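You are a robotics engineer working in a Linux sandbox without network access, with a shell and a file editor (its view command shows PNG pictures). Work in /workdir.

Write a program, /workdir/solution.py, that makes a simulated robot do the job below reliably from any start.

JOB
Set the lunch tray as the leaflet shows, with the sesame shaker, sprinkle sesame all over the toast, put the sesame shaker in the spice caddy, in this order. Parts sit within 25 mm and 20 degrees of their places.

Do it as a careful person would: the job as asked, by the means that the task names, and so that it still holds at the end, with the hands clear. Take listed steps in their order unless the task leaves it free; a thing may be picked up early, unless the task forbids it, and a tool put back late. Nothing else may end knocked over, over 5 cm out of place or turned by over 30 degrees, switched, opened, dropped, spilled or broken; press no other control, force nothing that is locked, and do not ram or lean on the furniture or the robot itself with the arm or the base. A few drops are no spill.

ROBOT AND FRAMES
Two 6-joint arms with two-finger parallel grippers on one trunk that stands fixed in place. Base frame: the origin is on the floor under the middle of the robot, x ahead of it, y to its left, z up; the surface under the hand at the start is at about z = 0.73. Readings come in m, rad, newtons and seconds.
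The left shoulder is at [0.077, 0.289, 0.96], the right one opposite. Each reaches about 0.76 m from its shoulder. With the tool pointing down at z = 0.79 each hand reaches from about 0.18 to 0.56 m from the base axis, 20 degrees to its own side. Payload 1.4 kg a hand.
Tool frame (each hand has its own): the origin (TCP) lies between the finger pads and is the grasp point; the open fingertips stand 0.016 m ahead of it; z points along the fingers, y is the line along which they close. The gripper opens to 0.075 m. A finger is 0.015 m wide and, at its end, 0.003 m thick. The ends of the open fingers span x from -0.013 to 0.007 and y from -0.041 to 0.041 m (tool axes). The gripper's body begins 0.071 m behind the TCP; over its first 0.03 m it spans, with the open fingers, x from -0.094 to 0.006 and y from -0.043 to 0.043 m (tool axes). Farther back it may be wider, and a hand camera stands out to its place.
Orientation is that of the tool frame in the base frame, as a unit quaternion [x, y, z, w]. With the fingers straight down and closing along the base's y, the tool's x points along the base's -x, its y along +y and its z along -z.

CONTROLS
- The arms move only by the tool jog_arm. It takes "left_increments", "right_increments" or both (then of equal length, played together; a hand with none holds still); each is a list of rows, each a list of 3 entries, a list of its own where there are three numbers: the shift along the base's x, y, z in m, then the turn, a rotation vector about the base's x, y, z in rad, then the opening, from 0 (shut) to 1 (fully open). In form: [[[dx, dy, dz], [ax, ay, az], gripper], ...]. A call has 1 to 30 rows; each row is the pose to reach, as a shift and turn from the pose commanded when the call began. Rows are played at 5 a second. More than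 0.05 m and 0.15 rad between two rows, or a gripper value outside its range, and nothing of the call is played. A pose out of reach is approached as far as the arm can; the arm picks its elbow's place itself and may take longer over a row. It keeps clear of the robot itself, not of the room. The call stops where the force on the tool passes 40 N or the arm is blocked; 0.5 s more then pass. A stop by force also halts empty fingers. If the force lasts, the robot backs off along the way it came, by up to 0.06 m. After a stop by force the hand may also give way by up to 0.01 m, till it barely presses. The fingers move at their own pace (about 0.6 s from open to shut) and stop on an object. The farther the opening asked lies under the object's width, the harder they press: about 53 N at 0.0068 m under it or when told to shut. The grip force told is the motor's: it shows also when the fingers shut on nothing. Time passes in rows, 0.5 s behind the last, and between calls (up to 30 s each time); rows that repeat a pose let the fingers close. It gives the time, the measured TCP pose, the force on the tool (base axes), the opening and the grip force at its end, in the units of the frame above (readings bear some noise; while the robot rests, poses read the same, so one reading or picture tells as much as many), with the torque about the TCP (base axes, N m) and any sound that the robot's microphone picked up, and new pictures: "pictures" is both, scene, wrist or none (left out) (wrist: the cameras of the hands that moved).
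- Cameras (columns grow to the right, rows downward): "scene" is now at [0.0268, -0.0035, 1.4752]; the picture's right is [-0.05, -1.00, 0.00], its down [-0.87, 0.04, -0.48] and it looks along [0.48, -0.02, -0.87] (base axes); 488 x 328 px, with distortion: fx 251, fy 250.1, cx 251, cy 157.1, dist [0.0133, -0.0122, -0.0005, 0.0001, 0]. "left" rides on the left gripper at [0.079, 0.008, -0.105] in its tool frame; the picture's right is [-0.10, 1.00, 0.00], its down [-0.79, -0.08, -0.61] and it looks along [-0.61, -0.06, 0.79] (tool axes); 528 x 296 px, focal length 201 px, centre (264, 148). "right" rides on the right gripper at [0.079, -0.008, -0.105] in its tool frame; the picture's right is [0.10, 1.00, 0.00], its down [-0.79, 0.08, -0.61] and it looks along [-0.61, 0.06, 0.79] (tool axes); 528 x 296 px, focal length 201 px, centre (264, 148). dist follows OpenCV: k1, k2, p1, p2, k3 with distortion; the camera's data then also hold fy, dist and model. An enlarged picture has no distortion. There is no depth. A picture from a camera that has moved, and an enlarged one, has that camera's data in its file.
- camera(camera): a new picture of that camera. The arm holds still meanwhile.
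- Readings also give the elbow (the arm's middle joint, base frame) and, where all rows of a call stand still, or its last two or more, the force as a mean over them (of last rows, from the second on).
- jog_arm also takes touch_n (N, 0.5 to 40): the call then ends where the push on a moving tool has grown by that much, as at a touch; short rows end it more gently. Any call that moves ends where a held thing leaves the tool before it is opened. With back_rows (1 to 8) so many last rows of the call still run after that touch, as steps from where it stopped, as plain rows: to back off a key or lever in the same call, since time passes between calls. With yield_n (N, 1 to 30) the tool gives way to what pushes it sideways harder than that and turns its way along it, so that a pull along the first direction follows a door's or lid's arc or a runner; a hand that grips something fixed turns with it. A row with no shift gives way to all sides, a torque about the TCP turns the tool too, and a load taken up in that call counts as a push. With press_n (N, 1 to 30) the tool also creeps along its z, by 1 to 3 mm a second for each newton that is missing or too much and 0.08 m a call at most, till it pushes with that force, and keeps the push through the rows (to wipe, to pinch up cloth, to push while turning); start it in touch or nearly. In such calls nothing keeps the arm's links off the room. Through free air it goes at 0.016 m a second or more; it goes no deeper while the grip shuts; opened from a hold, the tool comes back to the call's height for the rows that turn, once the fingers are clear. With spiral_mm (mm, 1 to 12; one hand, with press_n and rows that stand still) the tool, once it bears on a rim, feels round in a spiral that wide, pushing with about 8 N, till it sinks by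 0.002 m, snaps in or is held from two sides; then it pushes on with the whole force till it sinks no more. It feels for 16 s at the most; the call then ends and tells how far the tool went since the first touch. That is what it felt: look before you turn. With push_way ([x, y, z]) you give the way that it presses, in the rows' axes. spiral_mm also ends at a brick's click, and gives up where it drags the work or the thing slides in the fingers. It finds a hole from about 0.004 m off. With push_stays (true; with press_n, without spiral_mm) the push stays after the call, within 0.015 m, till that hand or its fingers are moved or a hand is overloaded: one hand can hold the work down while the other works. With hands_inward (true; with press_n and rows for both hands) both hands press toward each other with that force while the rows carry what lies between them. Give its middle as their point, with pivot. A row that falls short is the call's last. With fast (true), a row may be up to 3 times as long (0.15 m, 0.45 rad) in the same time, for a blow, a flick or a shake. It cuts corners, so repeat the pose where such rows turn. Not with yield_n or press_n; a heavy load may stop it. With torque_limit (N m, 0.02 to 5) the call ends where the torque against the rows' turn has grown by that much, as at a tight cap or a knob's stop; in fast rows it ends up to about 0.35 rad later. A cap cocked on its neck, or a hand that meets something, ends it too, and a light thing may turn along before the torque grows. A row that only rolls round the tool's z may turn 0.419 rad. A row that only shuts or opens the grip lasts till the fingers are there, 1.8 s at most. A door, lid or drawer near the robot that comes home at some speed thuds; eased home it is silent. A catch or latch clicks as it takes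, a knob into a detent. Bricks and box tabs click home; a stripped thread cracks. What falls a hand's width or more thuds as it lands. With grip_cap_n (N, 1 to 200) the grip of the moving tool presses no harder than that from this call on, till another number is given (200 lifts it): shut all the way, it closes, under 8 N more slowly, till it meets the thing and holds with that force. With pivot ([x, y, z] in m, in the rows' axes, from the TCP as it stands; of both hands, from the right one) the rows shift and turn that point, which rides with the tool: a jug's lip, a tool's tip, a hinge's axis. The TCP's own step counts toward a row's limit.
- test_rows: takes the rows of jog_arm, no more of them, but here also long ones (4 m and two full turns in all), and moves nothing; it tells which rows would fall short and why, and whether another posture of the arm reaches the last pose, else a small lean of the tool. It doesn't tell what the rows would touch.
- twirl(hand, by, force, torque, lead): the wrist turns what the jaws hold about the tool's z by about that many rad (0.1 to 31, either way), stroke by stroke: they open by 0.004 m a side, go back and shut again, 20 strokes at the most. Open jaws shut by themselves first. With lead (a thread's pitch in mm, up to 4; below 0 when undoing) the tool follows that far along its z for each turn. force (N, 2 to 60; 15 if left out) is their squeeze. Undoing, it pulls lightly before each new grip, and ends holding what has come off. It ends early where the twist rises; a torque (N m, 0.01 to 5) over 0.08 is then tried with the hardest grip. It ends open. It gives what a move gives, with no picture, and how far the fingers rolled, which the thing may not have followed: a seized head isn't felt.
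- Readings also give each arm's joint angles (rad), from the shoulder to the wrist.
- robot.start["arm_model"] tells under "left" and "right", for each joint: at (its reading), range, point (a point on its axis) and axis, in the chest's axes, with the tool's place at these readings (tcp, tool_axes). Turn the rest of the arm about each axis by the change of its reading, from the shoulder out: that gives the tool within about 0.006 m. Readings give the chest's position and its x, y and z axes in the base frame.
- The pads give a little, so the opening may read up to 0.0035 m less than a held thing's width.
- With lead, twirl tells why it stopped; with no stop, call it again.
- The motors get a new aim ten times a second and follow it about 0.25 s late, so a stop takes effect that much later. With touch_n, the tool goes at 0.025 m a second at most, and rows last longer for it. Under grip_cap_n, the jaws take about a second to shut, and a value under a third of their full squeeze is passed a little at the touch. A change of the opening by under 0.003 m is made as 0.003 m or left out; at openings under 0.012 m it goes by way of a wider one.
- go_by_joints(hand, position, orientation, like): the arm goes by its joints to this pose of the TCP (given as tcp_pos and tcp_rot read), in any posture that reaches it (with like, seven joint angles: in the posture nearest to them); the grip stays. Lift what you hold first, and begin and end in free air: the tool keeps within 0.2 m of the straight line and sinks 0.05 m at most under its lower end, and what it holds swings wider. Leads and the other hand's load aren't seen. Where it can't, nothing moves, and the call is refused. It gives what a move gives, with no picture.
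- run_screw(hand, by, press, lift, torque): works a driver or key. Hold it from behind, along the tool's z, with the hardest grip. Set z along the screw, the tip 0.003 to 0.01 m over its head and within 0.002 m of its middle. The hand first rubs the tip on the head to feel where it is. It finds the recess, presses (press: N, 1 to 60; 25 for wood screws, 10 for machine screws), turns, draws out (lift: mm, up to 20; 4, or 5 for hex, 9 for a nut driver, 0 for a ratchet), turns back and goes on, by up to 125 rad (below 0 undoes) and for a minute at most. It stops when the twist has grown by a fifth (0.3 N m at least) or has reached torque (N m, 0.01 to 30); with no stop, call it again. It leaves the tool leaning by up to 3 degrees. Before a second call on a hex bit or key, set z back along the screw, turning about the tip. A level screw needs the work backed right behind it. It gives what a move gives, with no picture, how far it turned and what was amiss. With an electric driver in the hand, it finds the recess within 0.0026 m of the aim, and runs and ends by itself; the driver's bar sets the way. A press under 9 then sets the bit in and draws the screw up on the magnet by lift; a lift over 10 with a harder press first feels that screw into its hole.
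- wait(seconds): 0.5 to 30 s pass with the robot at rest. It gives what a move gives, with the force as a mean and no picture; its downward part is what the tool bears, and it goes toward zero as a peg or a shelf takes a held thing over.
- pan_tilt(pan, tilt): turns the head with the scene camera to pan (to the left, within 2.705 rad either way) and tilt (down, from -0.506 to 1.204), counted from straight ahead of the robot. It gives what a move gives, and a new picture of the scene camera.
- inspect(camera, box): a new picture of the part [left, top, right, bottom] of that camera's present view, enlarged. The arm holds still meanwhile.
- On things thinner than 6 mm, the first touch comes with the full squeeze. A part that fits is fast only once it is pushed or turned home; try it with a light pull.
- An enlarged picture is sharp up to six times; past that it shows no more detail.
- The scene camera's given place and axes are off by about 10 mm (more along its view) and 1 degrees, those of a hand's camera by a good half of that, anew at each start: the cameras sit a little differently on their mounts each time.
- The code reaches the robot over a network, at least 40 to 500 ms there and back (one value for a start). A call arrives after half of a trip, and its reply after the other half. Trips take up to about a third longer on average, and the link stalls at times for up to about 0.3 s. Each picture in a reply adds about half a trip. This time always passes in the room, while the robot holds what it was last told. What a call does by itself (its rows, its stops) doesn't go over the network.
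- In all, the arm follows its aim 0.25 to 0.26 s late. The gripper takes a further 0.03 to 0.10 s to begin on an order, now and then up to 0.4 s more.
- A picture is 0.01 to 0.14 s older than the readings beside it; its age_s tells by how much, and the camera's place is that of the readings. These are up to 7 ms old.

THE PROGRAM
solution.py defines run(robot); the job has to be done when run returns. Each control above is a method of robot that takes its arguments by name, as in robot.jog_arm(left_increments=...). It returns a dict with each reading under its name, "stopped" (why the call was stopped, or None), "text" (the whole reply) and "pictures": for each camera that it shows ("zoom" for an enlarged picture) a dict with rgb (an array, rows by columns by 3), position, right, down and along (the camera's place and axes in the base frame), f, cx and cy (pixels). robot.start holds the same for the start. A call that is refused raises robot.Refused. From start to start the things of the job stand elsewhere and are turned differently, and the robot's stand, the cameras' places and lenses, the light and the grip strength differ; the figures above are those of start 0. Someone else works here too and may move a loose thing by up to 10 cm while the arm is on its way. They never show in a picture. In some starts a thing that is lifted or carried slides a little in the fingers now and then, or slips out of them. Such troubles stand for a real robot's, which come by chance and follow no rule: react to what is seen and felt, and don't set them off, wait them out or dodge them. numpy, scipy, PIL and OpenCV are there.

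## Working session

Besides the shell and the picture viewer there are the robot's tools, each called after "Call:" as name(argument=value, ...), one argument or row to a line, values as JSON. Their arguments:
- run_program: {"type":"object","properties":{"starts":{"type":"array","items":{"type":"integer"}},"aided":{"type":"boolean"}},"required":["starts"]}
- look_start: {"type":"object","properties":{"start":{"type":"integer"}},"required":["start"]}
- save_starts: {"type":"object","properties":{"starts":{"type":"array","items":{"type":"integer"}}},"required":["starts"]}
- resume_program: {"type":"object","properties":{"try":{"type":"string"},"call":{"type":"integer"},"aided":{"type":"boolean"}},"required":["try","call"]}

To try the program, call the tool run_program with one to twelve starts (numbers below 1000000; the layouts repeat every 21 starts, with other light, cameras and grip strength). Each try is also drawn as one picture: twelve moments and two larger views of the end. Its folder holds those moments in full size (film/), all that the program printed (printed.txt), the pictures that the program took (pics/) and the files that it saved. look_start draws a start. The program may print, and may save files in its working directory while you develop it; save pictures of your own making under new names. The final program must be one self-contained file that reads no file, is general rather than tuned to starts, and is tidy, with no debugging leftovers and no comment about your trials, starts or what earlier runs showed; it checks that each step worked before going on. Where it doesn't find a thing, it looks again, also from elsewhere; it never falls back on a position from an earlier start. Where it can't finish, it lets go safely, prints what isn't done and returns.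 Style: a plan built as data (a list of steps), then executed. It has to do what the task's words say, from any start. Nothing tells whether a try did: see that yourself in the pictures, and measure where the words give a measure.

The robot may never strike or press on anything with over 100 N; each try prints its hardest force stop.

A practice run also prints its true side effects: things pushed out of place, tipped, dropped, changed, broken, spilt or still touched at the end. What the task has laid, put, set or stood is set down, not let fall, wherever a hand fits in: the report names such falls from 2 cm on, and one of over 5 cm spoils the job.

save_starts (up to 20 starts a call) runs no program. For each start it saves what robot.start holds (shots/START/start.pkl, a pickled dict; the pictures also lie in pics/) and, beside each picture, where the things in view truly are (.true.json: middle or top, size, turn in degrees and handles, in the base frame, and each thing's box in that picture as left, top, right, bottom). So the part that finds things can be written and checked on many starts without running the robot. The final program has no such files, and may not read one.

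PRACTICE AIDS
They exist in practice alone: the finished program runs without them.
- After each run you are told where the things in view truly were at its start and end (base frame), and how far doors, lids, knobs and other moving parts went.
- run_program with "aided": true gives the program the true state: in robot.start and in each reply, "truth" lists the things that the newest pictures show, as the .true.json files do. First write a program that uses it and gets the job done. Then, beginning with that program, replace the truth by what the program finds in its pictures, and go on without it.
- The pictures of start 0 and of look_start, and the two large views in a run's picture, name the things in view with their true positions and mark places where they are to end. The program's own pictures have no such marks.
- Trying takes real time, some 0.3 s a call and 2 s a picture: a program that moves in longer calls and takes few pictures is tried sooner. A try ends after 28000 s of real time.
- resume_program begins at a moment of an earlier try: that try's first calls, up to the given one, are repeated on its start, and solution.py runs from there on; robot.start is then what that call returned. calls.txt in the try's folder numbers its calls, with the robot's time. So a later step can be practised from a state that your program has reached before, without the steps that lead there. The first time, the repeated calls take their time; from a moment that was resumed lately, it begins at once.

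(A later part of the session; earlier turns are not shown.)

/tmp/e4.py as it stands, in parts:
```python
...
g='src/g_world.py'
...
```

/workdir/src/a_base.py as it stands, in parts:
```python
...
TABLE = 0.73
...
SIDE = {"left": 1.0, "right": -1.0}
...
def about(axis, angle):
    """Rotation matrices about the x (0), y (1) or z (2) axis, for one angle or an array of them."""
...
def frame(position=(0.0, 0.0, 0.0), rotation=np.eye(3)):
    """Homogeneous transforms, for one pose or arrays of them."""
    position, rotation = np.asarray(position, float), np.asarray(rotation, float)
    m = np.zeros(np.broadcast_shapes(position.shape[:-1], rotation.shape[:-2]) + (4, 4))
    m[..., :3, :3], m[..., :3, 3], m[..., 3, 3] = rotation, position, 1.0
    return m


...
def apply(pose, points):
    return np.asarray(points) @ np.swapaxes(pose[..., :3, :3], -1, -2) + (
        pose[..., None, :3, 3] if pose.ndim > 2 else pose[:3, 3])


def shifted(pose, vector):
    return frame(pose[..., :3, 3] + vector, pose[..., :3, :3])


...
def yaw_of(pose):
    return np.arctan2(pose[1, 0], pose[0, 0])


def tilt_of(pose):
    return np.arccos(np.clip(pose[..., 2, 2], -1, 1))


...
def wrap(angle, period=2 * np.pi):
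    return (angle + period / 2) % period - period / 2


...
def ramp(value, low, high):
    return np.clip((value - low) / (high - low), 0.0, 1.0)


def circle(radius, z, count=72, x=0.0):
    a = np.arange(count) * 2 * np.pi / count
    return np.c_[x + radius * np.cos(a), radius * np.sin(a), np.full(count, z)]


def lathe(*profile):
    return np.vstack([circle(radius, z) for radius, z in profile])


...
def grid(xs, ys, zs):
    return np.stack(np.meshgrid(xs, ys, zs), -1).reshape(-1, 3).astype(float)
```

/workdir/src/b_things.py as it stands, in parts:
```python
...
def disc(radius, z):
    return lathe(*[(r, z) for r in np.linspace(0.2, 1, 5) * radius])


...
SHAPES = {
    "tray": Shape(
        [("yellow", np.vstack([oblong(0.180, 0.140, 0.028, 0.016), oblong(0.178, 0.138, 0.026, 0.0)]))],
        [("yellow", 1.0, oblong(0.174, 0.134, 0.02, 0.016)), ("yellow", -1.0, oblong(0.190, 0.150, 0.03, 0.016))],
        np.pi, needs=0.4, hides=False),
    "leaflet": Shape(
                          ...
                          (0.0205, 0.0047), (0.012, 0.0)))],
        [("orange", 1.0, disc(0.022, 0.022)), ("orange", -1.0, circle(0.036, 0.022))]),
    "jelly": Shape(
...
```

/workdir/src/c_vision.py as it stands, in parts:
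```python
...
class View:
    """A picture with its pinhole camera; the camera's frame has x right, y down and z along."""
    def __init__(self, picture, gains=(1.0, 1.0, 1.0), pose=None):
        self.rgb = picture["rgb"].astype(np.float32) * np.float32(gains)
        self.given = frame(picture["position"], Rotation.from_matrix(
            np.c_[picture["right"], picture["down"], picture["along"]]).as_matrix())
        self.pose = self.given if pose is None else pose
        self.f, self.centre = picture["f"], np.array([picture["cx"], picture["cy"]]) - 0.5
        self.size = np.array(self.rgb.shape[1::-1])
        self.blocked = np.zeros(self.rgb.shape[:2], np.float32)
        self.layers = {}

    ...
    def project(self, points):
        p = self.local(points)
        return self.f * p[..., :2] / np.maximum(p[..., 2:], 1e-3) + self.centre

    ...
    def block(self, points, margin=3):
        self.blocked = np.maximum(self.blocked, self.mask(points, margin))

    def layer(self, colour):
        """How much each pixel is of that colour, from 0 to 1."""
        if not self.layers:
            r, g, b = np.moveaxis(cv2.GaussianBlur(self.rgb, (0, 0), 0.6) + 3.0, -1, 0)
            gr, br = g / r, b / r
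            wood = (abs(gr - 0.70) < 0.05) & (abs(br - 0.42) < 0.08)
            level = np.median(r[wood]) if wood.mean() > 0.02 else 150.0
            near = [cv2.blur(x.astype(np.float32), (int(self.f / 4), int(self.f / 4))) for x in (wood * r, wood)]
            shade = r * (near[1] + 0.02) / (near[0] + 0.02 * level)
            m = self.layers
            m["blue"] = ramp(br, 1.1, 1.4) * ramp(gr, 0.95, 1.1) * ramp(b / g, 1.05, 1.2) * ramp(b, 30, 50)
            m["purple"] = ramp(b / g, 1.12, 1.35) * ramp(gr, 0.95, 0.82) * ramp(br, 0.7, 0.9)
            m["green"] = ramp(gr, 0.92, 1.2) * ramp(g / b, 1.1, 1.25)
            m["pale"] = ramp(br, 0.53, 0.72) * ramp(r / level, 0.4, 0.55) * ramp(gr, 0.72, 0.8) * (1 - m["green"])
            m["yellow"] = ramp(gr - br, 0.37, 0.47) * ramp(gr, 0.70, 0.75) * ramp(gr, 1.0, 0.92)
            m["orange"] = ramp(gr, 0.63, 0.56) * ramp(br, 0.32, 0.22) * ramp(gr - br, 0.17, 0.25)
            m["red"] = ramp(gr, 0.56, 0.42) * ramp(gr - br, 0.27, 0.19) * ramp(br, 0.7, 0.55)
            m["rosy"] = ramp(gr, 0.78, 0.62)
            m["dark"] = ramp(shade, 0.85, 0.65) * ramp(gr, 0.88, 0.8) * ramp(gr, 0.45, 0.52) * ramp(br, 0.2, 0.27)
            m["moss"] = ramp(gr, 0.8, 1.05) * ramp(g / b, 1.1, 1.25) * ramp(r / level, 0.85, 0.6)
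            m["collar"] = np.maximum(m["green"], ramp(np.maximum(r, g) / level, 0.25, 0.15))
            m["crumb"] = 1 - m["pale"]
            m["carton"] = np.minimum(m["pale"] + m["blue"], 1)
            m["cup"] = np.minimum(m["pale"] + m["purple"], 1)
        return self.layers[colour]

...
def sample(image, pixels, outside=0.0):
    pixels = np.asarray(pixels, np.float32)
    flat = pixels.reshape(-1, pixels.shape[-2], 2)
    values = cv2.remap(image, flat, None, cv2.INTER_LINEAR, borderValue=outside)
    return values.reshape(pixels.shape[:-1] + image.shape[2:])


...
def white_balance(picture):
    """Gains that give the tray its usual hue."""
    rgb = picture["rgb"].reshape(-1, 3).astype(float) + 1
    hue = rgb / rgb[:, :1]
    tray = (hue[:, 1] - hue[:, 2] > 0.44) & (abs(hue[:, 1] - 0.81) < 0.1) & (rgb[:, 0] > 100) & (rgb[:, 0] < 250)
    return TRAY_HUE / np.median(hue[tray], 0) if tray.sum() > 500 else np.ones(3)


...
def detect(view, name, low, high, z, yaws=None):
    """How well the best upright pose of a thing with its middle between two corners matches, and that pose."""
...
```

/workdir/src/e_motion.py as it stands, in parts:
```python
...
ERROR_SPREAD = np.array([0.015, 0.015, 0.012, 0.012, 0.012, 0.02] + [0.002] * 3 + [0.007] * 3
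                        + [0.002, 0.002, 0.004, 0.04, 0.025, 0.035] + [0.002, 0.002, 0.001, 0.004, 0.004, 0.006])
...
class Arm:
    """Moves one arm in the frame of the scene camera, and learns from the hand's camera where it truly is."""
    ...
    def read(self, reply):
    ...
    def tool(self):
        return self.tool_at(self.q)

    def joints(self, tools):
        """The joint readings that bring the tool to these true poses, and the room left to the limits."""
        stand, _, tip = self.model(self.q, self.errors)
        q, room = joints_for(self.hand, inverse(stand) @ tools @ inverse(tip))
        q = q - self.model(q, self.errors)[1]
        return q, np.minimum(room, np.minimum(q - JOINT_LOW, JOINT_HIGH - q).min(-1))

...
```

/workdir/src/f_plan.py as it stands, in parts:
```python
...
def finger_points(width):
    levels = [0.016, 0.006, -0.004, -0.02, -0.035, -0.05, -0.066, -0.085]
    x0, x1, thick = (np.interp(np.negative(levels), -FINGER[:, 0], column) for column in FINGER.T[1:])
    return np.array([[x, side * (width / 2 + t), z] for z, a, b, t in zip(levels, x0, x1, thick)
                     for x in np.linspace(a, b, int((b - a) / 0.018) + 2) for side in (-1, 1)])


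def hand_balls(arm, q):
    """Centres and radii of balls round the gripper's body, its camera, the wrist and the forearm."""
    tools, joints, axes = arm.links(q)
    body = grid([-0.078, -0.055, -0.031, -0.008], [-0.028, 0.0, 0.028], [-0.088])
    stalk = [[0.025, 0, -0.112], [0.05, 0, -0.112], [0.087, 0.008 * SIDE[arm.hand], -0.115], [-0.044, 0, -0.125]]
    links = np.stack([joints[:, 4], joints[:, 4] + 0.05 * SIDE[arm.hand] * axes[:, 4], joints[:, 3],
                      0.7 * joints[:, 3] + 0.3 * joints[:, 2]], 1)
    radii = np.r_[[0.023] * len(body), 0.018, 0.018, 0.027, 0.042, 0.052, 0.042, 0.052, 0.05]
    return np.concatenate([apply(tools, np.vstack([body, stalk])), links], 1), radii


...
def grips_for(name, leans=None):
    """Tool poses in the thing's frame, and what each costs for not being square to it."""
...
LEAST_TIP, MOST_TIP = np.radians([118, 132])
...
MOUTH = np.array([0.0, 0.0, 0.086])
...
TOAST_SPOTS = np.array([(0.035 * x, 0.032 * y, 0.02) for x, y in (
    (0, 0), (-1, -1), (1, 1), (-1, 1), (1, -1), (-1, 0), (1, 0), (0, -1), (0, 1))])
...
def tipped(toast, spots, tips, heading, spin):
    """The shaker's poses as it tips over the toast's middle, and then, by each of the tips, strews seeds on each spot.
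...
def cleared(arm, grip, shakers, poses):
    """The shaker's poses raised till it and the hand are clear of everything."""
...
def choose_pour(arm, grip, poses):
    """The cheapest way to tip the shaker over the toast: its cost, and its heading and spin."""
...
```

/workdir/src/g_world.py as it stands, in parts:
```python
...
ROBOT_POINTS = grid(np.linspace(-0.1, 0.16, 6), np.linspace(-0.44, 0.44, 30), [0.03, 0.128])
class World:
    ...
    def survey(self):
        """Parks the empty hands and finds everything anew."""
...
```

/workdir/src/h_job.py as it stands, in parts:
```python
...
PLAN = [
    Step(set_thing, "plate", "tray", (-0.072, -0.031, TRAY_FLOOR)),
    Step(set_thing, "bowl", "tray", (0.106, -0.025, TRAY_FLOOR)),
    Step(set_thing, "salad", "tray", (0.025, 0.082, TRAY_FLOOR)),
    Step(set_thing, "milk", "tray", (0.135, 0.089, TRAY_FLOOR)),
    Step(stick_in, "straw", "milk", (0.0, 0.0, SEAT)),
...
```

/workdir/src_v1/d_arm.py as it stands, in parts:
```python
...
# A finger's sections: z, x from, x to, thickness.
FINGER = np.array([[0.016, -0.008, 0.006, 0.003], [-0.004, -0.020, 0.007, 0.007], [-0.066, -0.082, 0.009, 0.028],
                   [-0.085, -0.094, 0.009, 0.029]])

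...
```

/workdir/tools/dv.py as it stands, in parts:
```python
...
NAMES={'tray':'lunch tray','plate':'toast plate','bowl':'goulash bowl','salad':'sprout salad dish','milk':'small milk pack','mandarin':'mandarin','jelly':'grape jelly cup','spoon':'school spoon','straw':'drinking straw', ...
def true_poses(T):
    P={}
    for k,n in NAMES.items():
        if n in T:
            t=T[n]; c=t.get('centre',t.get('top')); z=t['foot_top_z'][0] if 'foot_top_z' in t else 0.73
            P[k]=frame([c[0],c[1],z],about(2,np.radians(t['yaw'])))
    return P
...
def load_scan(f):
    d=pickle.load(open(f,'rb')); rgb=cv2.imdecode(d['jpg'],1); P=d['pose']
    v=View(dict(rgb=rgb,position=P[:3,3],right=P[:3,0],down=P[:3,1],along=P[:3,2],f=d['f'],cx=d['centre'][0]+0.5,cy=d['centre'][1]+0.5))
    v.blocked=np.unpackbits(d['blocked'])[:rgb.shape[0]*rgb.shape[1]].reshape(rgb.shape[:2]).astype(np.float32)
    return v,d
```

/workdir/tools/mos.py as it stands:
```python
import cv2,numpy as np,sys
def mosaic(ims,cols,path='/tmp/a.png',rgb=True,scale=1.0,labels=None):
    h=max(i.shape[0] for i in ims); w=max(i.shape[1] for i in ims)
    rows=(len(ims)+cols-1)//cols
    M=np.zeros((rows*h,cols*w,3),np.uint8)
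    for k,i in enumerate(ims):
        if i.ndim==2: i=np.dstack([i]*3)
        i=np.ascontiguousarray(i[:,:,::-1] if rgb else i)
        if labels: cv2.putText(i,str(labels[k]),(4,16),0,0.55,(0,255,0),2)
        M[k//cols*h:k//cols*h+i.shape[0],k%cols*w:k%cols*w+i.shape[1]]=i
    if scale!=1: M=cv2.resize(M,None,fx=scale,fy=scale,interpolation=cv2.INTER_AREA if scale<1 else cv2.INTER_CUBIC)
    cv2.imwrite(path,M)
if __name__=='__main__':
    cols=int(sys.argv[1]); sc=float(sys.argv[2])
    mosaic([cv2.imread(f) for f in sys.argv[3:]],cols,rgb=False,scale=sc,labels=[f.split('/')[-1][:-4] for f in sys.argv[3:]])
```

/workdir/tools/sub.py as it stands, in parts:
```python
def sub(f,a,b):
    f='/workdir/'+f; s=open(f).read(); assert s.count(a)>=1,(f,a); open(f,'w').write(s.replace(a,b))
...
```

View /tmp/a.png

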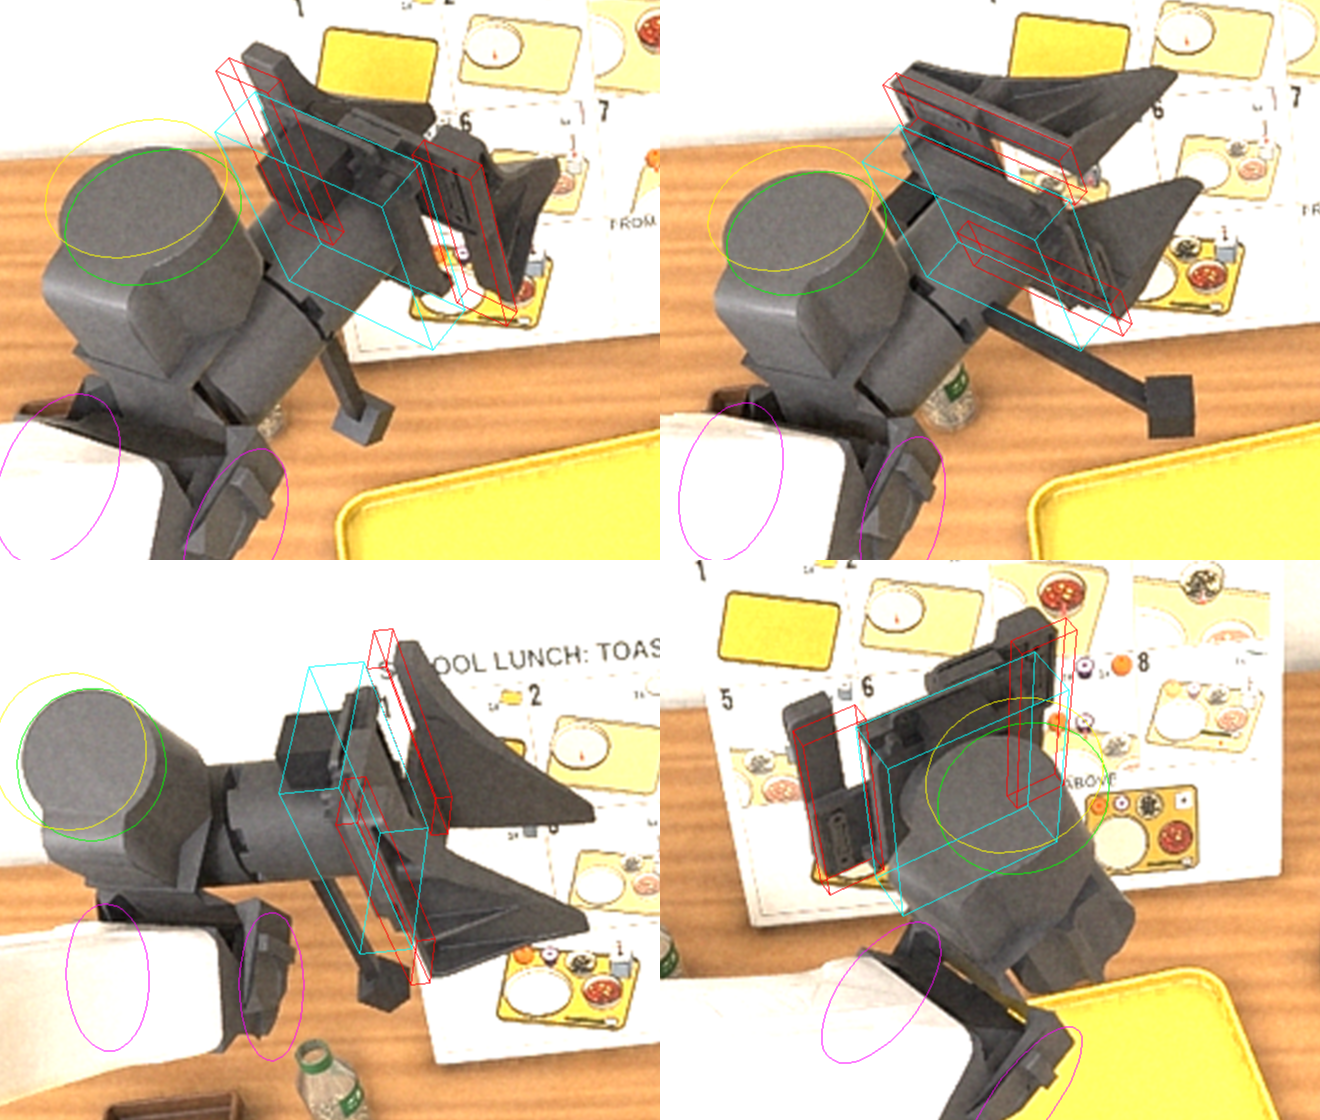

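Call:
save_starts(
  starts=[105,106,107,108,109,110,111,112,113,114,115,116,117,118,119,120,121,122,123,124],
)

```text
shots/105: start.pkl, pics/000_scene.true.json, pics/000_right.true.json, pics/000_left.true.json
shots/106: start.pkl, pics/000_scene.true.json, pics/000_right.true.json, pics/000_left.true.json
shots/107: start.pkl, pics/000_scene.true.json, pics/000_right.true.json, pics/000_left.true.json
shots/108: start.pkl, pics/000_scene.true.json, pics/000_right.true.json, pics/000_left.true.json
shots/109: start.pkl, pics/000_scene.true.json, pics/000_right.true.json, pics/000_left.true.json
shots/110: start.pkl, pics/000_scene.true.json, pics/000_right.true.json, pics/000_left.true.json
shots/111: start.pkl, pics/000_scene.true.json, pics/000_right.true.json, pics/000_left.true.json
shots/112: start.pkl, pics/000_scene.true.json, pics/000_right.true.json, pics/000_left.true.json
shots/113: start.pkl, pics/000_scene.true.json, pics/000_right.true.json, pics/000_left.true.json
shots/114: start.pkl, pics/000_scene.true.json, pics/000_right.true.json, pics/000_left.true.json
shots/115: start.pkl, pics/000_scene.true.json, pics/000_right.true.json, pics/000_left.true.json
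shots/116: start.pkl, pics/000_scene.true.json, pics/000_right.true.json, pics/000_left.true.json
shots/117: start.pkl, pics/000_scene.true.json, pics/000_right.true.json, pics/000_left.true.json
shots/118: start.pkl, pics/000_scene.true.json, pics/000_right.true.json, pics/000_left.true.json
shots/119: start.pkl, pics/000_scene.true.json, pics/000_right.true.json, pics/000_left.true.json
shots/120: start.pkl, pics/000_scene.true.json, pics/000_right.true.json, pics/000_left.true.json
shots/121: start.pkl, pics/000_scene.true.json, pics/000_right.true.json, pics/000_left.true.json
shots/122: start.pkl, pics/000_scene.true.json, pics/000_right.true.json, pics/000_left.true.json
shots/123: start.pkl, pics/000_scene.true.json, pics/000_right.true.json, pics/000_left.true.json
shots/124: start.pkl, pics/000_scene.true.json, pics/000_right.true.json, pics/000_left.true.json
```

Call:
save_starts(
  starts=[126,127,128,129,130,131,132,133,134,135,136,137,138,139,140,141,142,143,144,145],
)

```text
shots/126: start.pkl, pics/000_scene.true.json, pics/000_right.true.json, pics/000_left.true.json
shots/127: start.pkl, pics/000_scene.true.json, pics/000_right.true.json, pics/000_left.true.json
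shots/128: start.pkl, pics/000_scene.true.json, pics/000_right.true.json, pics/000_left.true.json
shots/129: start.pkl, pics/000_scene.true.json, pics/000_right.true.json, pics/000_left.true.json
shots/130: start.pkl, pics/000_scene.true.json, pics/000_right.true.json, pics/000_left.true.json
shots/131: start.pkl, pics/000_scene.true.json, pics/000_right.true.json, pics/000_left.true.json
shots/132: start.pkl, pics/000_scene.true.json, pics/000_right.true.json, pics/000_left.true.json
shots/133: start.pkl, pics/000_scene.true.json, pics/000_right.true.json, pics/000_left.true.json
shots/134: start.pkl, pics/000_scene.true.json, pics/000_right.true.json, pics/000_left.true.json
shots/135: start.pkl, pics/000_scene.true.json, pics/000_right.true.json, pics/000_left.true.json
shots/136: start.pkl, pics/000_scene.true.json, pics/000_right.true.json, pics/000_left.true.json
shots/137: start.pkl, pics/000_scene.true.json, pics/000_right.true.json, pics/000_left.true.json
shots/138: start.pkl, pics/000_scene.true.json, pics/000_right.true.json, pics/000_left.true.json
shots/139: start.pkl, pics/000_scene.true.json, pics/000_right.true.json, pics/000_left.true.json
shots/140: start.pkl, pics/000_scene.true.json, pics/000_right.true.json, pics/000_left.true.json
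shots/141: start.pkl, pics/000_scene.true.json, pics/000_right.true.json, pics/000_left.true.json
shots/142: start.pkl, pics/000_scene.true.json, pics/000_right.true.json, pics/000_left.true.json
shots/143: start.pkl, pics/000_scene.true.json, pics/000_right.true.json, pics/000_left.true.json
shots/144: start.pkl, pics/000_scene.true.json, pics/000_right.true.json, pics/000_left.true.json
shots/145: start.pkl, pics/000_scene.true.json, pics/000_right.true.json, pics/000_left.true.json
```

```bash
cd /workdir
cat tools/sub.py; cat > /tmp/e.py <<'E'
exec(open('/workdir/tools/sub.py').read())
sub('src/c_vision.py','[-0.066, -0.082, 0.009, 0.028],\n                   [-0.085, -0.094, 0.009, 0.029]])','[-0.056, -0.094, 0.009, 0.026],\n                   [-0.075, -0.094, 0.009, 0.029]])')
sub('src/e_motion.py','levels = [0.016, 0.006, -0.004, -0.02, -0.035, -0.05, -0.066, -0.085]','levels = [0.016, 0.006, -0.004, -0.017, -0.03, -0.043, -0.056, -0.075]')
sub('src/e_motion.py','''    links = np.stack([joints[:, 4], joints[:, 4] + 0.05 * SIDE[arm.hand] * axes[:, 4], joints[:, 3],
                      0.7 * joints[:, 3] + 0.3 * joints[:, 2]], 1)
    radii = np.r_[[0.023] * len(body), 0.018, 0.018, 0.027, 0.042, 0.052, 0.042, 0.052, 0.05]''','''    motor = SIDE[arm.hand] * axes[:, 4]
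    links = np.stack([joints[:, 4], joints[:, 4] + 0.04 * motor, joints[:, 4] + 0.07 * motor, joints[:, 3],
                      0.7 * joints[:, 3] + 0.3 * joints[:, 2]], 1)
    radii = np.r_[[0.023] * len(body), 0.018, 0.018, 0.027, 0.042, 0.046, 0.044, 0.042, 0.056, 0.05]''')
E
python /tmp/e.py
```

```text
def sub(f,a,b):
    f='/workdir/'+f; s=open(f).read(); assert s.count(a)>=1,(f,a); open(f,'w').write(s.replace(a,b))
def between(f,a,b,new):
    f='/workdir/'+f; s=open(f).read(); i=s.index(a); j=s.index(b,i+1) if b else len(s); open(f,'w').write(s[:i]+new+s[j:])Traceback (most recent call last):
  File "/tmp/e.py", line 2, in <module>
    sub('src/c_vision.py','[-0.066, -0.082, 0.009, 0.028],\n                   [-0.085, -0.094, 0.009, 0.029]])','[-0.056, -0.094, 0.009, 0.026],\n                   [-0.075, -0.094, 0.009, 0.029]])')
    ~~~^^^^^^^^^^^^^^^^^^^^^^^^^^^^^^^^^^^^^^^^^^^^^^^^^^^^^^^^^^^^^^^^^^^^^^^^^^^^^^^^^^^^^^^^^^^^^^^^^^^^^^^^^^^^^^^^^^^^^^^^^^^^^^^^^^^^^^^^^^^^^^^^^^^^^^^^^^^^^^^^^^^^^^^^^^^^^^^^^^^^^^^^^^^^^^^^^
  File "<string>", line 2, in sub
AssertionError: ('/workdir/src/c_vision.py', '[-0.066, -0.082, 0.009, 0.028],\n                   [-0.085, -0.094, 0.009, 0.029]])')
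```

```bash
cd /workdir; sed -i 's#src/c_vision.py#src/d_arm.py#' /tmp/e.py; python /tmp/e.py; cat > /tmp/col.py <<'E'
exec(open('/workdir/tools/dv.py').read())
import json
ims=[];L=[]
for d in sorted(glob.glob('shots/*'),key=lambda s:int(s[6:])):
    st=pickle.load(open(d+'/start.pkl','rb')); p=st['pictures']['scene']; g=white_balance(p); v=View(p,g)
    j=json.load(open(d+'/pics/000_scene.true.json')); j=j if isinstance(j,list) else j.get('things',j); T={t['name']:t for t in j}
    def col(n,k=0.3):
        if n not in T: return None
        l,t,r,b=T[n]['box']; cx,cy=(l+r)/2,(t+b)/2
        x=v.rgb[int(cy-k*(b-t)):int(cy+k*(b-t))+1,int(cx-k*(r-l)):int(cx+k*(r-l))+1].reshape(-1,3)+3
        return np.r_[np.median(x[:,0]),np.median(x[:,1:]/x[:,:1],0)]
    x=v.rgb.reshape(-1,3)+3; h=x[:,1:]/x[:,:1]; w=(abs(h[:,0]-0.7)<0.09)&(abs(h[:,1]-0.42)<0.12)
    wood=np.r_[np.median(x[w,0]),np.median(h[w],0)]
    m=col('mandarin',0.2); t=col('lunch tray',0.2)
    if m is not None and m[2]<0.5: L.append(np.r_[int(d[6:]),g[1:],wood,t,m])
    ims.append(np.clip(v.rgb,0,255).astype(np.uint8)[20:250:2,::2])
L=np.array(L); np.set_printoptions(precision=2)
print('start gains | wood r gr br | tray | mandarin'); print(L[np.argsort(L[:,-2])][[0,1,2,-8,-7,-6,-5,-4,-3,-2,-1]]); print(len(L)); print(L.min(0),L.max(0),L.std(0),sep='\n')
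cv2.imwrite('/tmp/a.png',np.vstack([np.hstack(ims[k:k+6]) for k in range(0,60,6)])[...,::-1])
E
python /tmp/col.py
```

```text
start gains | wood r gr br | tray | mandarin
[[144.     1.03   1.06 106.     0.69   0.43 169.     0.82   0.3  117.5    0.48   0.17]
 [123.     1.04   1.03 123.     0.7    0.42 205.     0.81   0.3  136.     0.49   0.18]
 [ 18.     0.98   0.97  98.     0.7    0.43 171.     0.82   0.3  110.     0.49   0.18]
 [128.     1.01   1.01 147.     0.7    0.41 235.     0.81   0.3  256.5    0.55   0.18]
 [139.     0.99   0.97 135.     0.7    0.41 213.     0.81   0.3  245.     0.55   0.18]
 [  4.     1.02   1.01 133.     0.69   0.42 212.     0.81   0.3  239.     0.56   0.18]
 [120.     1.07   1.11 148.     0.69   0.41 233.     0.82   0.3  254.     0.56   0.18]
 [ 17.     1.     1.   151.     0.7    0.43 229.     0.81   0.3  257.     0.56   0.17]
 [133.     1.07   1.06 179.     0.71   0.42 258.     0.88   0.32 256.     0.57   0.17]
 [109.     0.96   0.89 157.     0.69   0.41 232.     0.81   0.3  258.     0.61   0.23]
 [126.     1.04   1.03 148.     0.7    0.42 219.     0.81   0.3  134.     0.63   0.38]]
60
[  0.     0.96   0.89  96.     0.69   0.41 148.     0.81   0.29 110.     0.48   0.14]
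[145.     1.07   1.14 179.     0.71   0.44 258.     0.88   0.32 258.     0.63   0.38]
[55.42  0.03  0.05 15.84  0.    0.01 21.7   0.01  0.   33.03  0.02  0.03]Traceback (most recent call last):
  File "/tmp/e.py", line 3, in <module>
    sub('src/e_motion.py','levels = [0.016, 0.006, -0.004, -0.02, -0.035, -0.05, -0.066, -0.085]','levels = [0.016, 0.006, -0.004, -0.017, -0.03, -0.043, -0.056, -0.075]')
    ~~~^^^^^^^^^^^^^^^^^^^^^^^^^^^^^^^^^^^^^^^^^^^^^^^^^^^^^^^^^^^^^^^^^^^^^^^^^^^^^^^^^^^^^^^^^^^^^^^^^^^^^^^^^^^^^^^^^^^^^^^^^^^^^^^^^^^^^^^^^^^^^^^^^^^^^^^^^^^^^^^^^^^^
  File "<string>", line 2, in sub
AssertionError: ('/workdir/src/e_motion.py', 'levels = [0.016, 0.006, -0.004, -0.02, -0.035, -0.05, -0.066, -0.085]')
```

```bash
cd /workdir; grep -n "levels = " src/*.py; sed -i '2d; s#src/e_motion.py#src/d_arm.py#' /tmp/e.py; grep -c "def hand_balls" src/*.py
```

```text
src/f_plan.py:9:    levels = [0.016, 0.006, -0.004, -0.02, -0.035, -0.05, -0.066, -0.085]
src/a_base.py:0
src/b_things.py:0
src/c_vision.py:0
src/d_arm.py:0
src/e_motion.py:0
src/f_plan.py:1
src/g_world.py:0
src/h_job.py:0
```

View /tmp/a.png

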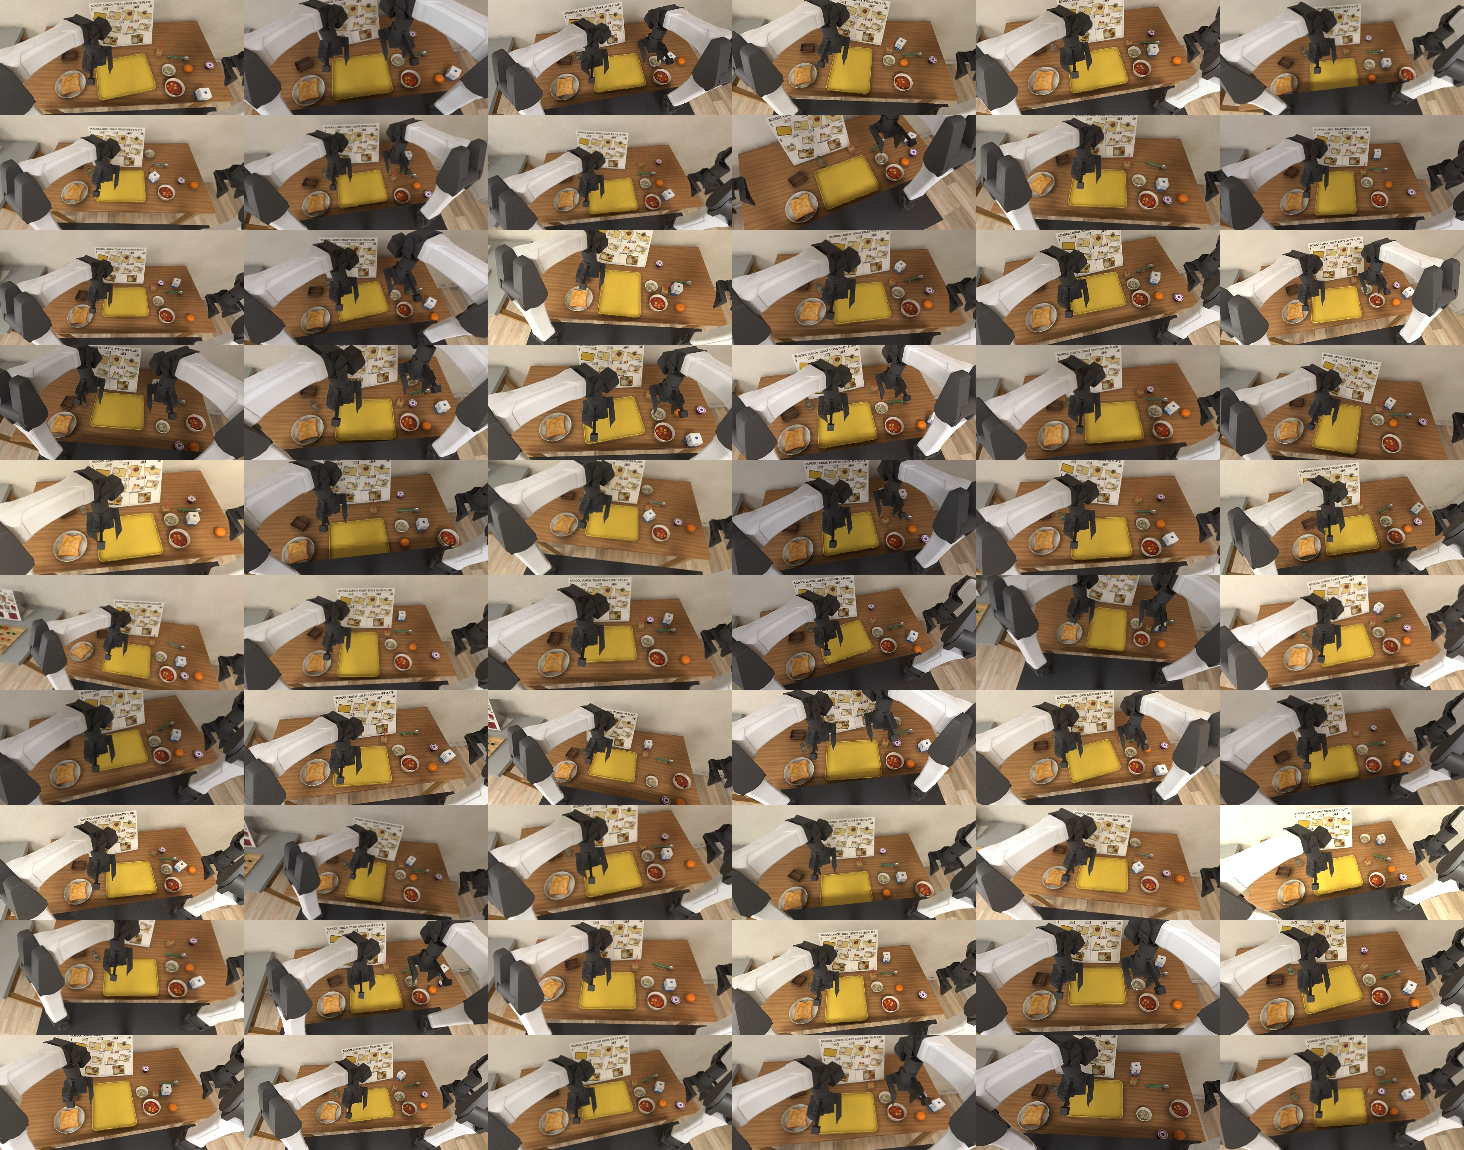

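```bash
cd /workdir; sed -i 's#src/d_arm.py#src/f_plan.py#' /tmp/e.py; python /tmp/e.py; cat > tools/det.py <<'E'
# detection scores on the start pictures (upsampled): at the true place, and the best false place
exec(open('/workdir/tools/dv.py').read())
import json
class R: pass
res={}
for d in sorted(glob.glob('shots/*'),key=lambda s:int(s[6:])):
    st=pickle.load(open(d+'/start.pkl','rb')); p=dict(st['pictures']['scene']); S=2
    p.update(rgb=cv2.resize(p['rgb'],None,fx=S,fy=S,interpolation=cv2.INTER_CUBIC),f=p['f']*S,cx=p['cx']*S,cy=p['cy']*S)
    v=View(p,white_balance(p))
    j=json.load(open(d+'/pics/000_scene.true.json')); j=j if isinstance(j,list) else j.get('things',j); T={t['name']:t for t in j}
    P=true_poses(T); r=R(); r.start=st
    v.block(apply(frame([0,0,TABLE]),ROBOT_POINTS),10); cube=grid([-0.06,0.06],[-0.06,0.06],[-0.05,0.05])
    for h in SIDE:
        arm=Arm(r,h); tool,J,_=arm.links(arm.q); s=np.vstack([J[0:5],tool[:3,3]])
        for a,b in zip(s,s[1:]): v.block(np.vstack([a+cube,b+cube]))
    for n in sys.argv[1:]:
        if n not in P: continue
        if n=='caddy': P[n][2,3]=TABLE
        if sample(v.blocked,v.project(apply(P[n],SHAPES[n].points)),1.0).mean()>0.1: continue
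        c=P[n][:2,3]; sc,_=detect(v,n,c-0.04,c+0.04,P[n][2,3],None if not SHAPES[n].period else yaw_of(P[n])+np.array([-0.05,0,0.05]))
        res.setdefault(n,[]).append((round(sc,2),int(d[6:])))
for n,x in res.items():
    x.sort(); print(n,'needs',SHAPES[n].needs,'n',len(x),'median',x[len(x)//2][0],x[:6])
E
python tools/det.py tray plate bowl milk jelly mandarin salad spoon straw shaker caddy
```

```text
bowl needs 0.5 n 45 median 0.7 [(0.55, 128), (0.55, 133), (0.58, 114), (0.6, 121), (0.6, 141), (0.61, 106)]
jelly needs 0.5 n 37 median 0.63 [(0.35, 8), (0.36, 130), (0.4, 128), (0.44, 109), (0.49, 4), (0.5, 107)]
mandarin needs 0.5 n 34 median 0.94 [(0.8, 120), (0.82, 132), (0.82, 133), (0.87, 6), (0.89, 129), (0.9, 114)]
salad needs 0.5 n 43 median 0.96 [(0.68, 133), (0.74, 111), (0.75, 6), (0.81, 132), (0.81, 145), (0.83, 121)]
spoon needs 0.5 n 43 median 0.99 [(0.81, 6), (0.82, 111), (0.82, 115), (0.85, 132), (0.86, 14), (0.89, 140)]
straw needs 0.4 n 47 median 0.38 [(0.13, 115), (0.15, 116), (0.16, 11), (0.2, 6), (0.2, 123), (0.22, 8)]
milk needs 0.5 n 38 median 0.51 [(0.46, 133), (0.46, 140), (0.47, 11), (0.47, 116), (0.47, 129), (0.47, 130)]
tray needs 0.4 n 1 median 0.71 [(0.71, 9)]
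plate needs 0.45 n 1 median 0.96 [(0.96, 9)]
shaker needs 0.3 n 1 median 0.32 [(0.32, 9)]
caddy needs 0.4 n 1 median 0.91 [(0.91, 9)]
```

```bash
cd /workdir; cat > /tmp/m1.py <<'E'
exec(open('/workdir/tools/dv.py').read())
v,d=load_scan('runs/040_start4/s269.pkl')
np.set_printoptions(precision=2)
for u in ((948,262),(948,280),(935,280),(962,280),(948,298),(1000,280),(820,380),(660,350),(670,293)):
    x=v.rgb[u[1]-2:u[1]+3,u[0]-2:u[0]+3].reshape(-1,3).mean(0)+3; print(u,x.round(),x[1:]/x[0],v.layer('orange')[u[1],u[0]].round(2))
ims=[]
for f in ['runs/040_start4/s269.pkl','runs/040_start1/s456.pkl']:
    v,d=load_scan(f); r,g,b=np.moveaxis(cv2.GaussianBlur(v.rgb,(0,0),0.6)+3,-1,0); gr,br=g/r,b/r
    new=ramp(gr,0.73,0.66)*ramp(br,0.33,0.25)*ramp(gr-br,0.17,0.25)
    ims.append(np.hstack([x[150:480,480:1000] for x in (v.layer('orange'),new)]))
cv2.imwrite('/tmp/a.png',np.vstack(ims)*255)
E
python /tmp/m1.py
```

```text
(948, 262) [246. 137.  52.] [0.56 0.21] 1.0
(948, 280) [253. 160.  76.] [0.63 0.3 ] 0.0
(935, 280) [253. 148.  58.] [0.58 0.23] 0.54
(962, 280) [254. 156.  69.] [0.61 0.27] 0.12
(948, 298) [249. 138.  40.] [0.55 0.16] 1.0
(1000, 280) [183. 125.  72.] [0.69 0.39] 0.0
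(820, 380) [242. 200.  77.] [0.83 0.32] 0.0
(660, 350) [232. 166.  89.] [0.72 0.38] 0.0
(670, 293) [239. 177. 104.] [0.74 0.44] 0.0[ WARN:0@0.469] global loadsave.cpp:1063 imwrite_ Unsupported depth image for selected encoder is fallbacked to CV_8U.
```

View /tmp/a.png

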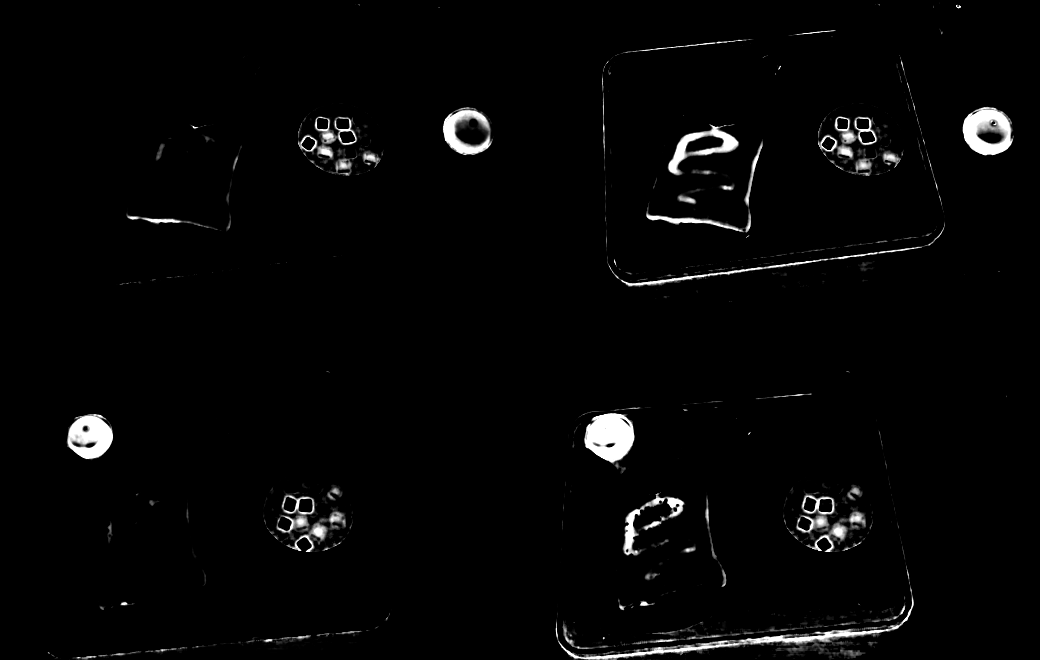

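```bash
cd /workdir; cat > /tmp/e.py <<'E'
exec(open('/workdir/tools/sub.py').read())
sub('src/c_vision.py','''            m["orange"] = ramp(gr, 0.63, 0.56) * ramp(br, 0.32, 0.22) * ramp(gr - br, 0.17, 0.25)
''','''            glare = ramp(r, 225, 250)
            m["orange"] = ramp(gr - 0.1 * glare, 0.63, 0.56) * ramp(br - 0.1 * glare, 0.32, 0.22) * ramp(gr - br, 0.17, 0.25)
''')
sub('src/c_vision.py','ramp(gr, 1.0, 0.92)\n','ramp(gr, 1.1, 1.02)\n')
sub('src/c_vision.py','self.rgb = picture["rgb"].astype(np.float32) * np.float32(gains)','self.rgb = np.minimum(picture["rgb"] * np.float32(gains), 255)')
sub('src/b_things.py','[("orange", 1.0, disc(0.022, 0.022)), ("orange", -1.0, circle(0.036, 0.022))]),','[("orange", 1.0, lathe((0.015, 0.022), (0.021, 0.022))), ("orange", -1.0, circle(0.036, 0.022))]),')
E
python /tmp/e.py; grep -n "^def \|^class " src/e_motion.py src/f_plan.py src/d_arm.py | cut -c1-70 | head -50; cat > /tmp/l1.py <<'E'
exec(open('/workdir/tools/dv.py').read())
import json
def truths(i):
    T={}
    for f in glob.glob(f'shots/{i}/pics/*.true.json'):
        j=json.load(open(f)); j=j if isinstance(j,list) else j.get('things',j)
        for t in j: T[t['name']]=t
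    return T
for k in (0,5,6,11,18):
    for i in (k,105+k,126+k):
        T=truths(i); print(i,' '.join('%s(%d,%d)'%(n[:3],*(np.array(T[NAMES[n]]['centre'][:2])*1000)) for n in NAMES if NAMES[n] in T and n!='caddy'),T['lunch tray']['yaw'])
E
python /tmp/l1.py
```

```text
src/e_motion.py:13:def joint_line(*stops):
src/e_motion.py:19:class Arm:
src/f_plan.py:8:def finger_points(width):
src/f_plan.py:15:def hand_balls(arm, q):
src/f_plan.py:27:def thing_points(name):
src/f_plan.py:35:def offsets(points, poses, near):
src/f_plan.py:47:def clearance(points, poses, radii=0.0, most=0.03):
src/f_plan.py:56:def rise_needed(points, poses, radii=0.0, margin=0.01
src/f_plan.py:65:def hand_clearance(arm, q, width, poses, touching=Non
src/f_plan.py:75:def way_back(tools):
src/f_plan.py:81:def raised(arm, q, height=SAFE_HEIGHT, inward=0.0):
src/f_plan.py:91:def route(arm, goal, poses, width):
src/f_plan.py:109:def carry_route(arm, name, grip, start, goal, poses)
src/f_plan.py:146:def grips_for(name, leans=None):
src/f_plan.py:161:def spins_of(name):
src/f_plan.py:165:def standoff(name, thing, tools):
src/f_plan.py:172:def release_width(name):
src/f_plan.py:176:def release_pose(name, thing, grips):
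src/f_plan.py:182:def grip_costs(arm, name, thing, tools, width, poses
src/f_plan.py:195:def choose_grip(arms, name, start, goal, poses, furt
src/f_plan.py:223:def free_spots(name, poses):
src/f_plan.py:232:def floor_under(point, poses):
src/f_plan.py:241:def spread_out(spots, count, spacing=0.05):
src/f_plan.py:250:def choose_relay(arms, name, goal, poses, further=No
src/f_plan.py:267:def sight_cost(arm, grip):
src/f_plan.py:286:def tipped(toast, spots, tips, heading, spin):
src/f_plan.py:297:def cleared(arm, grip, shakers, poses):
src/f_plan.py:307:def choose_pour(arm, grip, poses):
src/d_arm.py:15:def shoulder(hand):
src/d_arm.py:19:def chain(hand, joints):
src/d_arm.py:32:def joints_for(hand, tool):
src/d_arm.py:51:def finger_corners(width, side):
src/d_arm.py:58:def fingertips_in(view):
src/d_arm.py:74:def fit_mount(view, tool, width):
0 tra(417,-1) pla(366,338) bow(300,-295) sal(428,-292) mil(253,-449) man(439,-428) jel(451,-569) spo(532,-384) str(583,-260) sha(607,265) -80.0
105 tra(417,-1) pla(366,338) bow(300,-295) sal(428,-292) mil(253,-449) man(439,-428) jel(451,-569) spo(532,-384) str(583,-260) sha(607,265) -80.0
126 tra(417,-1) pla(366,338) bow(300,-295) sal(428,-292) mil(253,-449) man(439,-428) jel(451,-569) spo(532,-384) str(583,-260) sha(607,265) -80.0
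5 tra(289,44) pla(257,406) bow(229,-494) sal(348,-239) mil(340,-366) man(237,-237) jel(607,-288) spo(470,-318) str(500,-74) sha(518,268) -89.0
110 tra(289,44) pla(257,406) bow(229,-494) sal(348,-239) mil(340,-366) man(237,-237) jel(607,-288) spo(470,-318) str(500,-74) -89.0
131 tra(289,44) pla(257,406) bow(229,-494) sal(348,-239) mil(340,-366) man(237,-237) jel(607,-288) spo(470,-318) str(500,-74) sha(518,268) -89.0
6 tra(475,45) pla(403,380) bow(396,-274) sal(793,-199) mil(525,-205) man(473,-498) jel(506,-410) spo(676,-273) str(606,-209) sha(582,293) -90.0
111 tra(475,45) pla(403,380) bow(396,-274) sal(793,-199) mil(525,-205) man(473,-498) jel(506,-410) spo(676,-273) str(606,-209) sha(582,293) -90.0
132 tra(475,45) pla(403,380) bow(396,-274) sal(793,-199) mil(525,-205) man(473,-498) jel(506,-410) spo(676,-273) str(606,-209) sha(582,293) -90.0
11 tra(414,49) pla(345,337) bow(310,-241) sal(462,-186) mil(736,-316) man(436,-348) jel(357,-489) spo(588,-308) str(567,-172) sha(502,290) 178.0
116 tra(414,49) pla(345,337) bow(310,-241) sal(462,-186) mil(736,-316) man(436,-348) jel(357,-489) spo(588,-308) str(567,-172) sha(502,290) 178.0
137 tra(414,49) pla(345,337) bow(310,-241) sal(462,-186) mil(736,-316) man(436,-348) jel(357,-489) spo(588,-308) str(567,-172) sha(502,290) 178.0
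18 tra(440,80) pla(299,442) bow(361,-423) sal(326,-218) mil(663,-188) man(213,-400) jel(210,-307) spo(537,-327) str(569,-172) sha(476,335) -91.0
123 tra(440,80) pla(299,442) bow(361,-423) sal(326,-218) mil(663,-188) man(213,-400) jel(210,-307) spo(537,-327) str(569,-172) sha(476,335) -91.0
144 tra(440,80) pla(299,442) bow(361,-423) sal(326,-218) mil(663,-188) man(213,-400) jel(210,-307) spo(537,-327) str(569,-172) sha(476,335) -91.0
```

```bash
cd /workdir; cat > tools/lay.py <<'E'
exec(open('/workdir/tools/dv.py').read())
import json
class R: pass
def layout(i):
    T={}
    for k in (i,105+i,126+i):
      for f in glob.glob(f'/workdir/shots/{k}/pics/*.true.json'):
        j=json.load(open(f)); j=j if isinstance(j,list) else j.get('things',j)
        for t in j: T[t['name']]=t
    if i<10: T.update(pickle.load(open(f'/workdir/runs/007_start{i}/survey.pkl','rb'))['T'])
    return T
def setup(i,noise=0.0,seed=0):
    T=layout(i); P=true_poses(T); r=R(); r.start=pickle.load(open(f'/workdir/shots/{i}/start.pkl','rb'))
    arms=[Arm(r,h) for h in SIDE]; rng=np.random.default_rng(seed)
    for a in arms: a.errors=noise*rng.normal(size=24)*np.r_[[0.0057]*3,[0.009]*3,ERROR_SPREAD[6:18],np.zeros(6)]
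    y=yaw_of(P['tray']); y=y if abs(wrap(y+np.radians(125)))<np.pi/2 else y+np.pi
    P['tray']=frame(P['tray'][:3,3],about(2,y)); P['robot']=frame([0,0,TABLE])
    P['toast']=P['plate']@frame(rotation=about(2,np.pi/2))
    P['rest']=P['spoon']; P['holder']=P['straw']
    if 'caddy' not in P: P['caddy']=frame([0.55,0.40,TABLE],about(2,-np.pi/2))
    if 'shaker' not in P: P['shaker']=shifted(P['caddy'],[0,-0.12,0])
    P['caddy'][2,3]=TABLE
    t=T.get('school lunch leaflet')
    P['leaflet']=frame([t['centre'][0]-0.095,t['centre'][1],TABLE],about(2,np.radians(t['yaw']))) if t else frame([P['tray'][0,3]+0.25,P['tray'][1,3],TABLE],about(2,-np.pi/2))
    return P,arms
def laid(P):
    P=dict(P)
    for s in PLAN[:8]: P[s.thing]=P[s.anchor]@frame(s.place)
    P['toast']=P['plate']@frame(rotation=about(2,0.4))
    return P
E
cat > /tmp/p2.py <<'E'
exec(open('/workdir/tools/lay.py').read())
grips,_=grips_for('shaker')
for i in map(int,sys.argv[1:]):
    P,arms=setup(i); P=laid(P); print(i,'toast',(P['toast'][:2,3]*1000).round(),'leaf' if 'school lunch leaflet' in layout(i) else '')
    for arm in arms:
        s=''
        for g in grips:
            t=180-np.degrees(tilt_of(g))
            if t<30: continue
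            c,way=choose_pour(arm,g,P)
            if np.isfinite(c):
                sh=cleared(arm,g,tipped(P['toast'],TOAST_SPOTS,[MOST_TIP]*9,*way),P)[8:]
                fall=apply(sh,[MOUTH])[:,0,2]-0.754
                s+=' %d%s:%.0f/%.0f(h%d)'%(t,'u' if g[2,0]>0 else 'd',fall.mean()*1000,fall.max()*1000,np.degrees(way[0])) if s.count(' %d%s'%(t,'u' if g[2,0]>0 else 'd'))==0 else ''
        print('  ',arm.hand[0],s)
E
python /tmp/p2.py 0 1 2 3 5 6 11 14
```

```text
0 toast [374.  65.] 
   l  50u:90/91(h210) 56u:82/82(h224) 56d:84/84(h59)
   r  50u:95/95(h150) 56u:82/82(h150) 56d:90/108(h315)
1 toast [324.  87.] leaf
   l  50u:88/88(h75) 56u:77/77(h210) 56d:128/177(h224)
   r  50u:95/95(h165) 56u:82/82(h165) 56d:141/159(h150)
2 toast [348. -30.] 
   l  50u:90/91(h210) 56u:76/76(h59) 56d:84/84(h45)
   r  50u:91/91(h150) 56u:82/82(h150) 56d:94/116(h315)
3 toast [497. 100.] 
   l  50u:89/89(h75) 56u:76/76(h75) 56d:88/108(h239)
   r  50u:99/107(h315) 56u:94/117(h135)
5 toast [257. 115.] leaf
   l  56d:111/125(h45)
   r  50u:108/126(h315) 56u:101/122(h330) 56d:98/125(h330)
6 toast [444. 117.] 
   l  56u:76/76(h75) 56d:88/97(h239)
   r  50u:106/126(h300) 56u:96/111(h315)
11 toast [487.  77.] 
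   l  50u:89/89(h75) 56u:76/76(h75) 56d:87/108(h239)
   r  50u:106/130(h135) 56u:94/117(h135)
14 toast [502.   6.] 
   l  50u:89/89(h59) 56u:76/76(h59)
   r  50u:101/107(h300) 56u:90/94(h300) 56d:95/115(h119)
```

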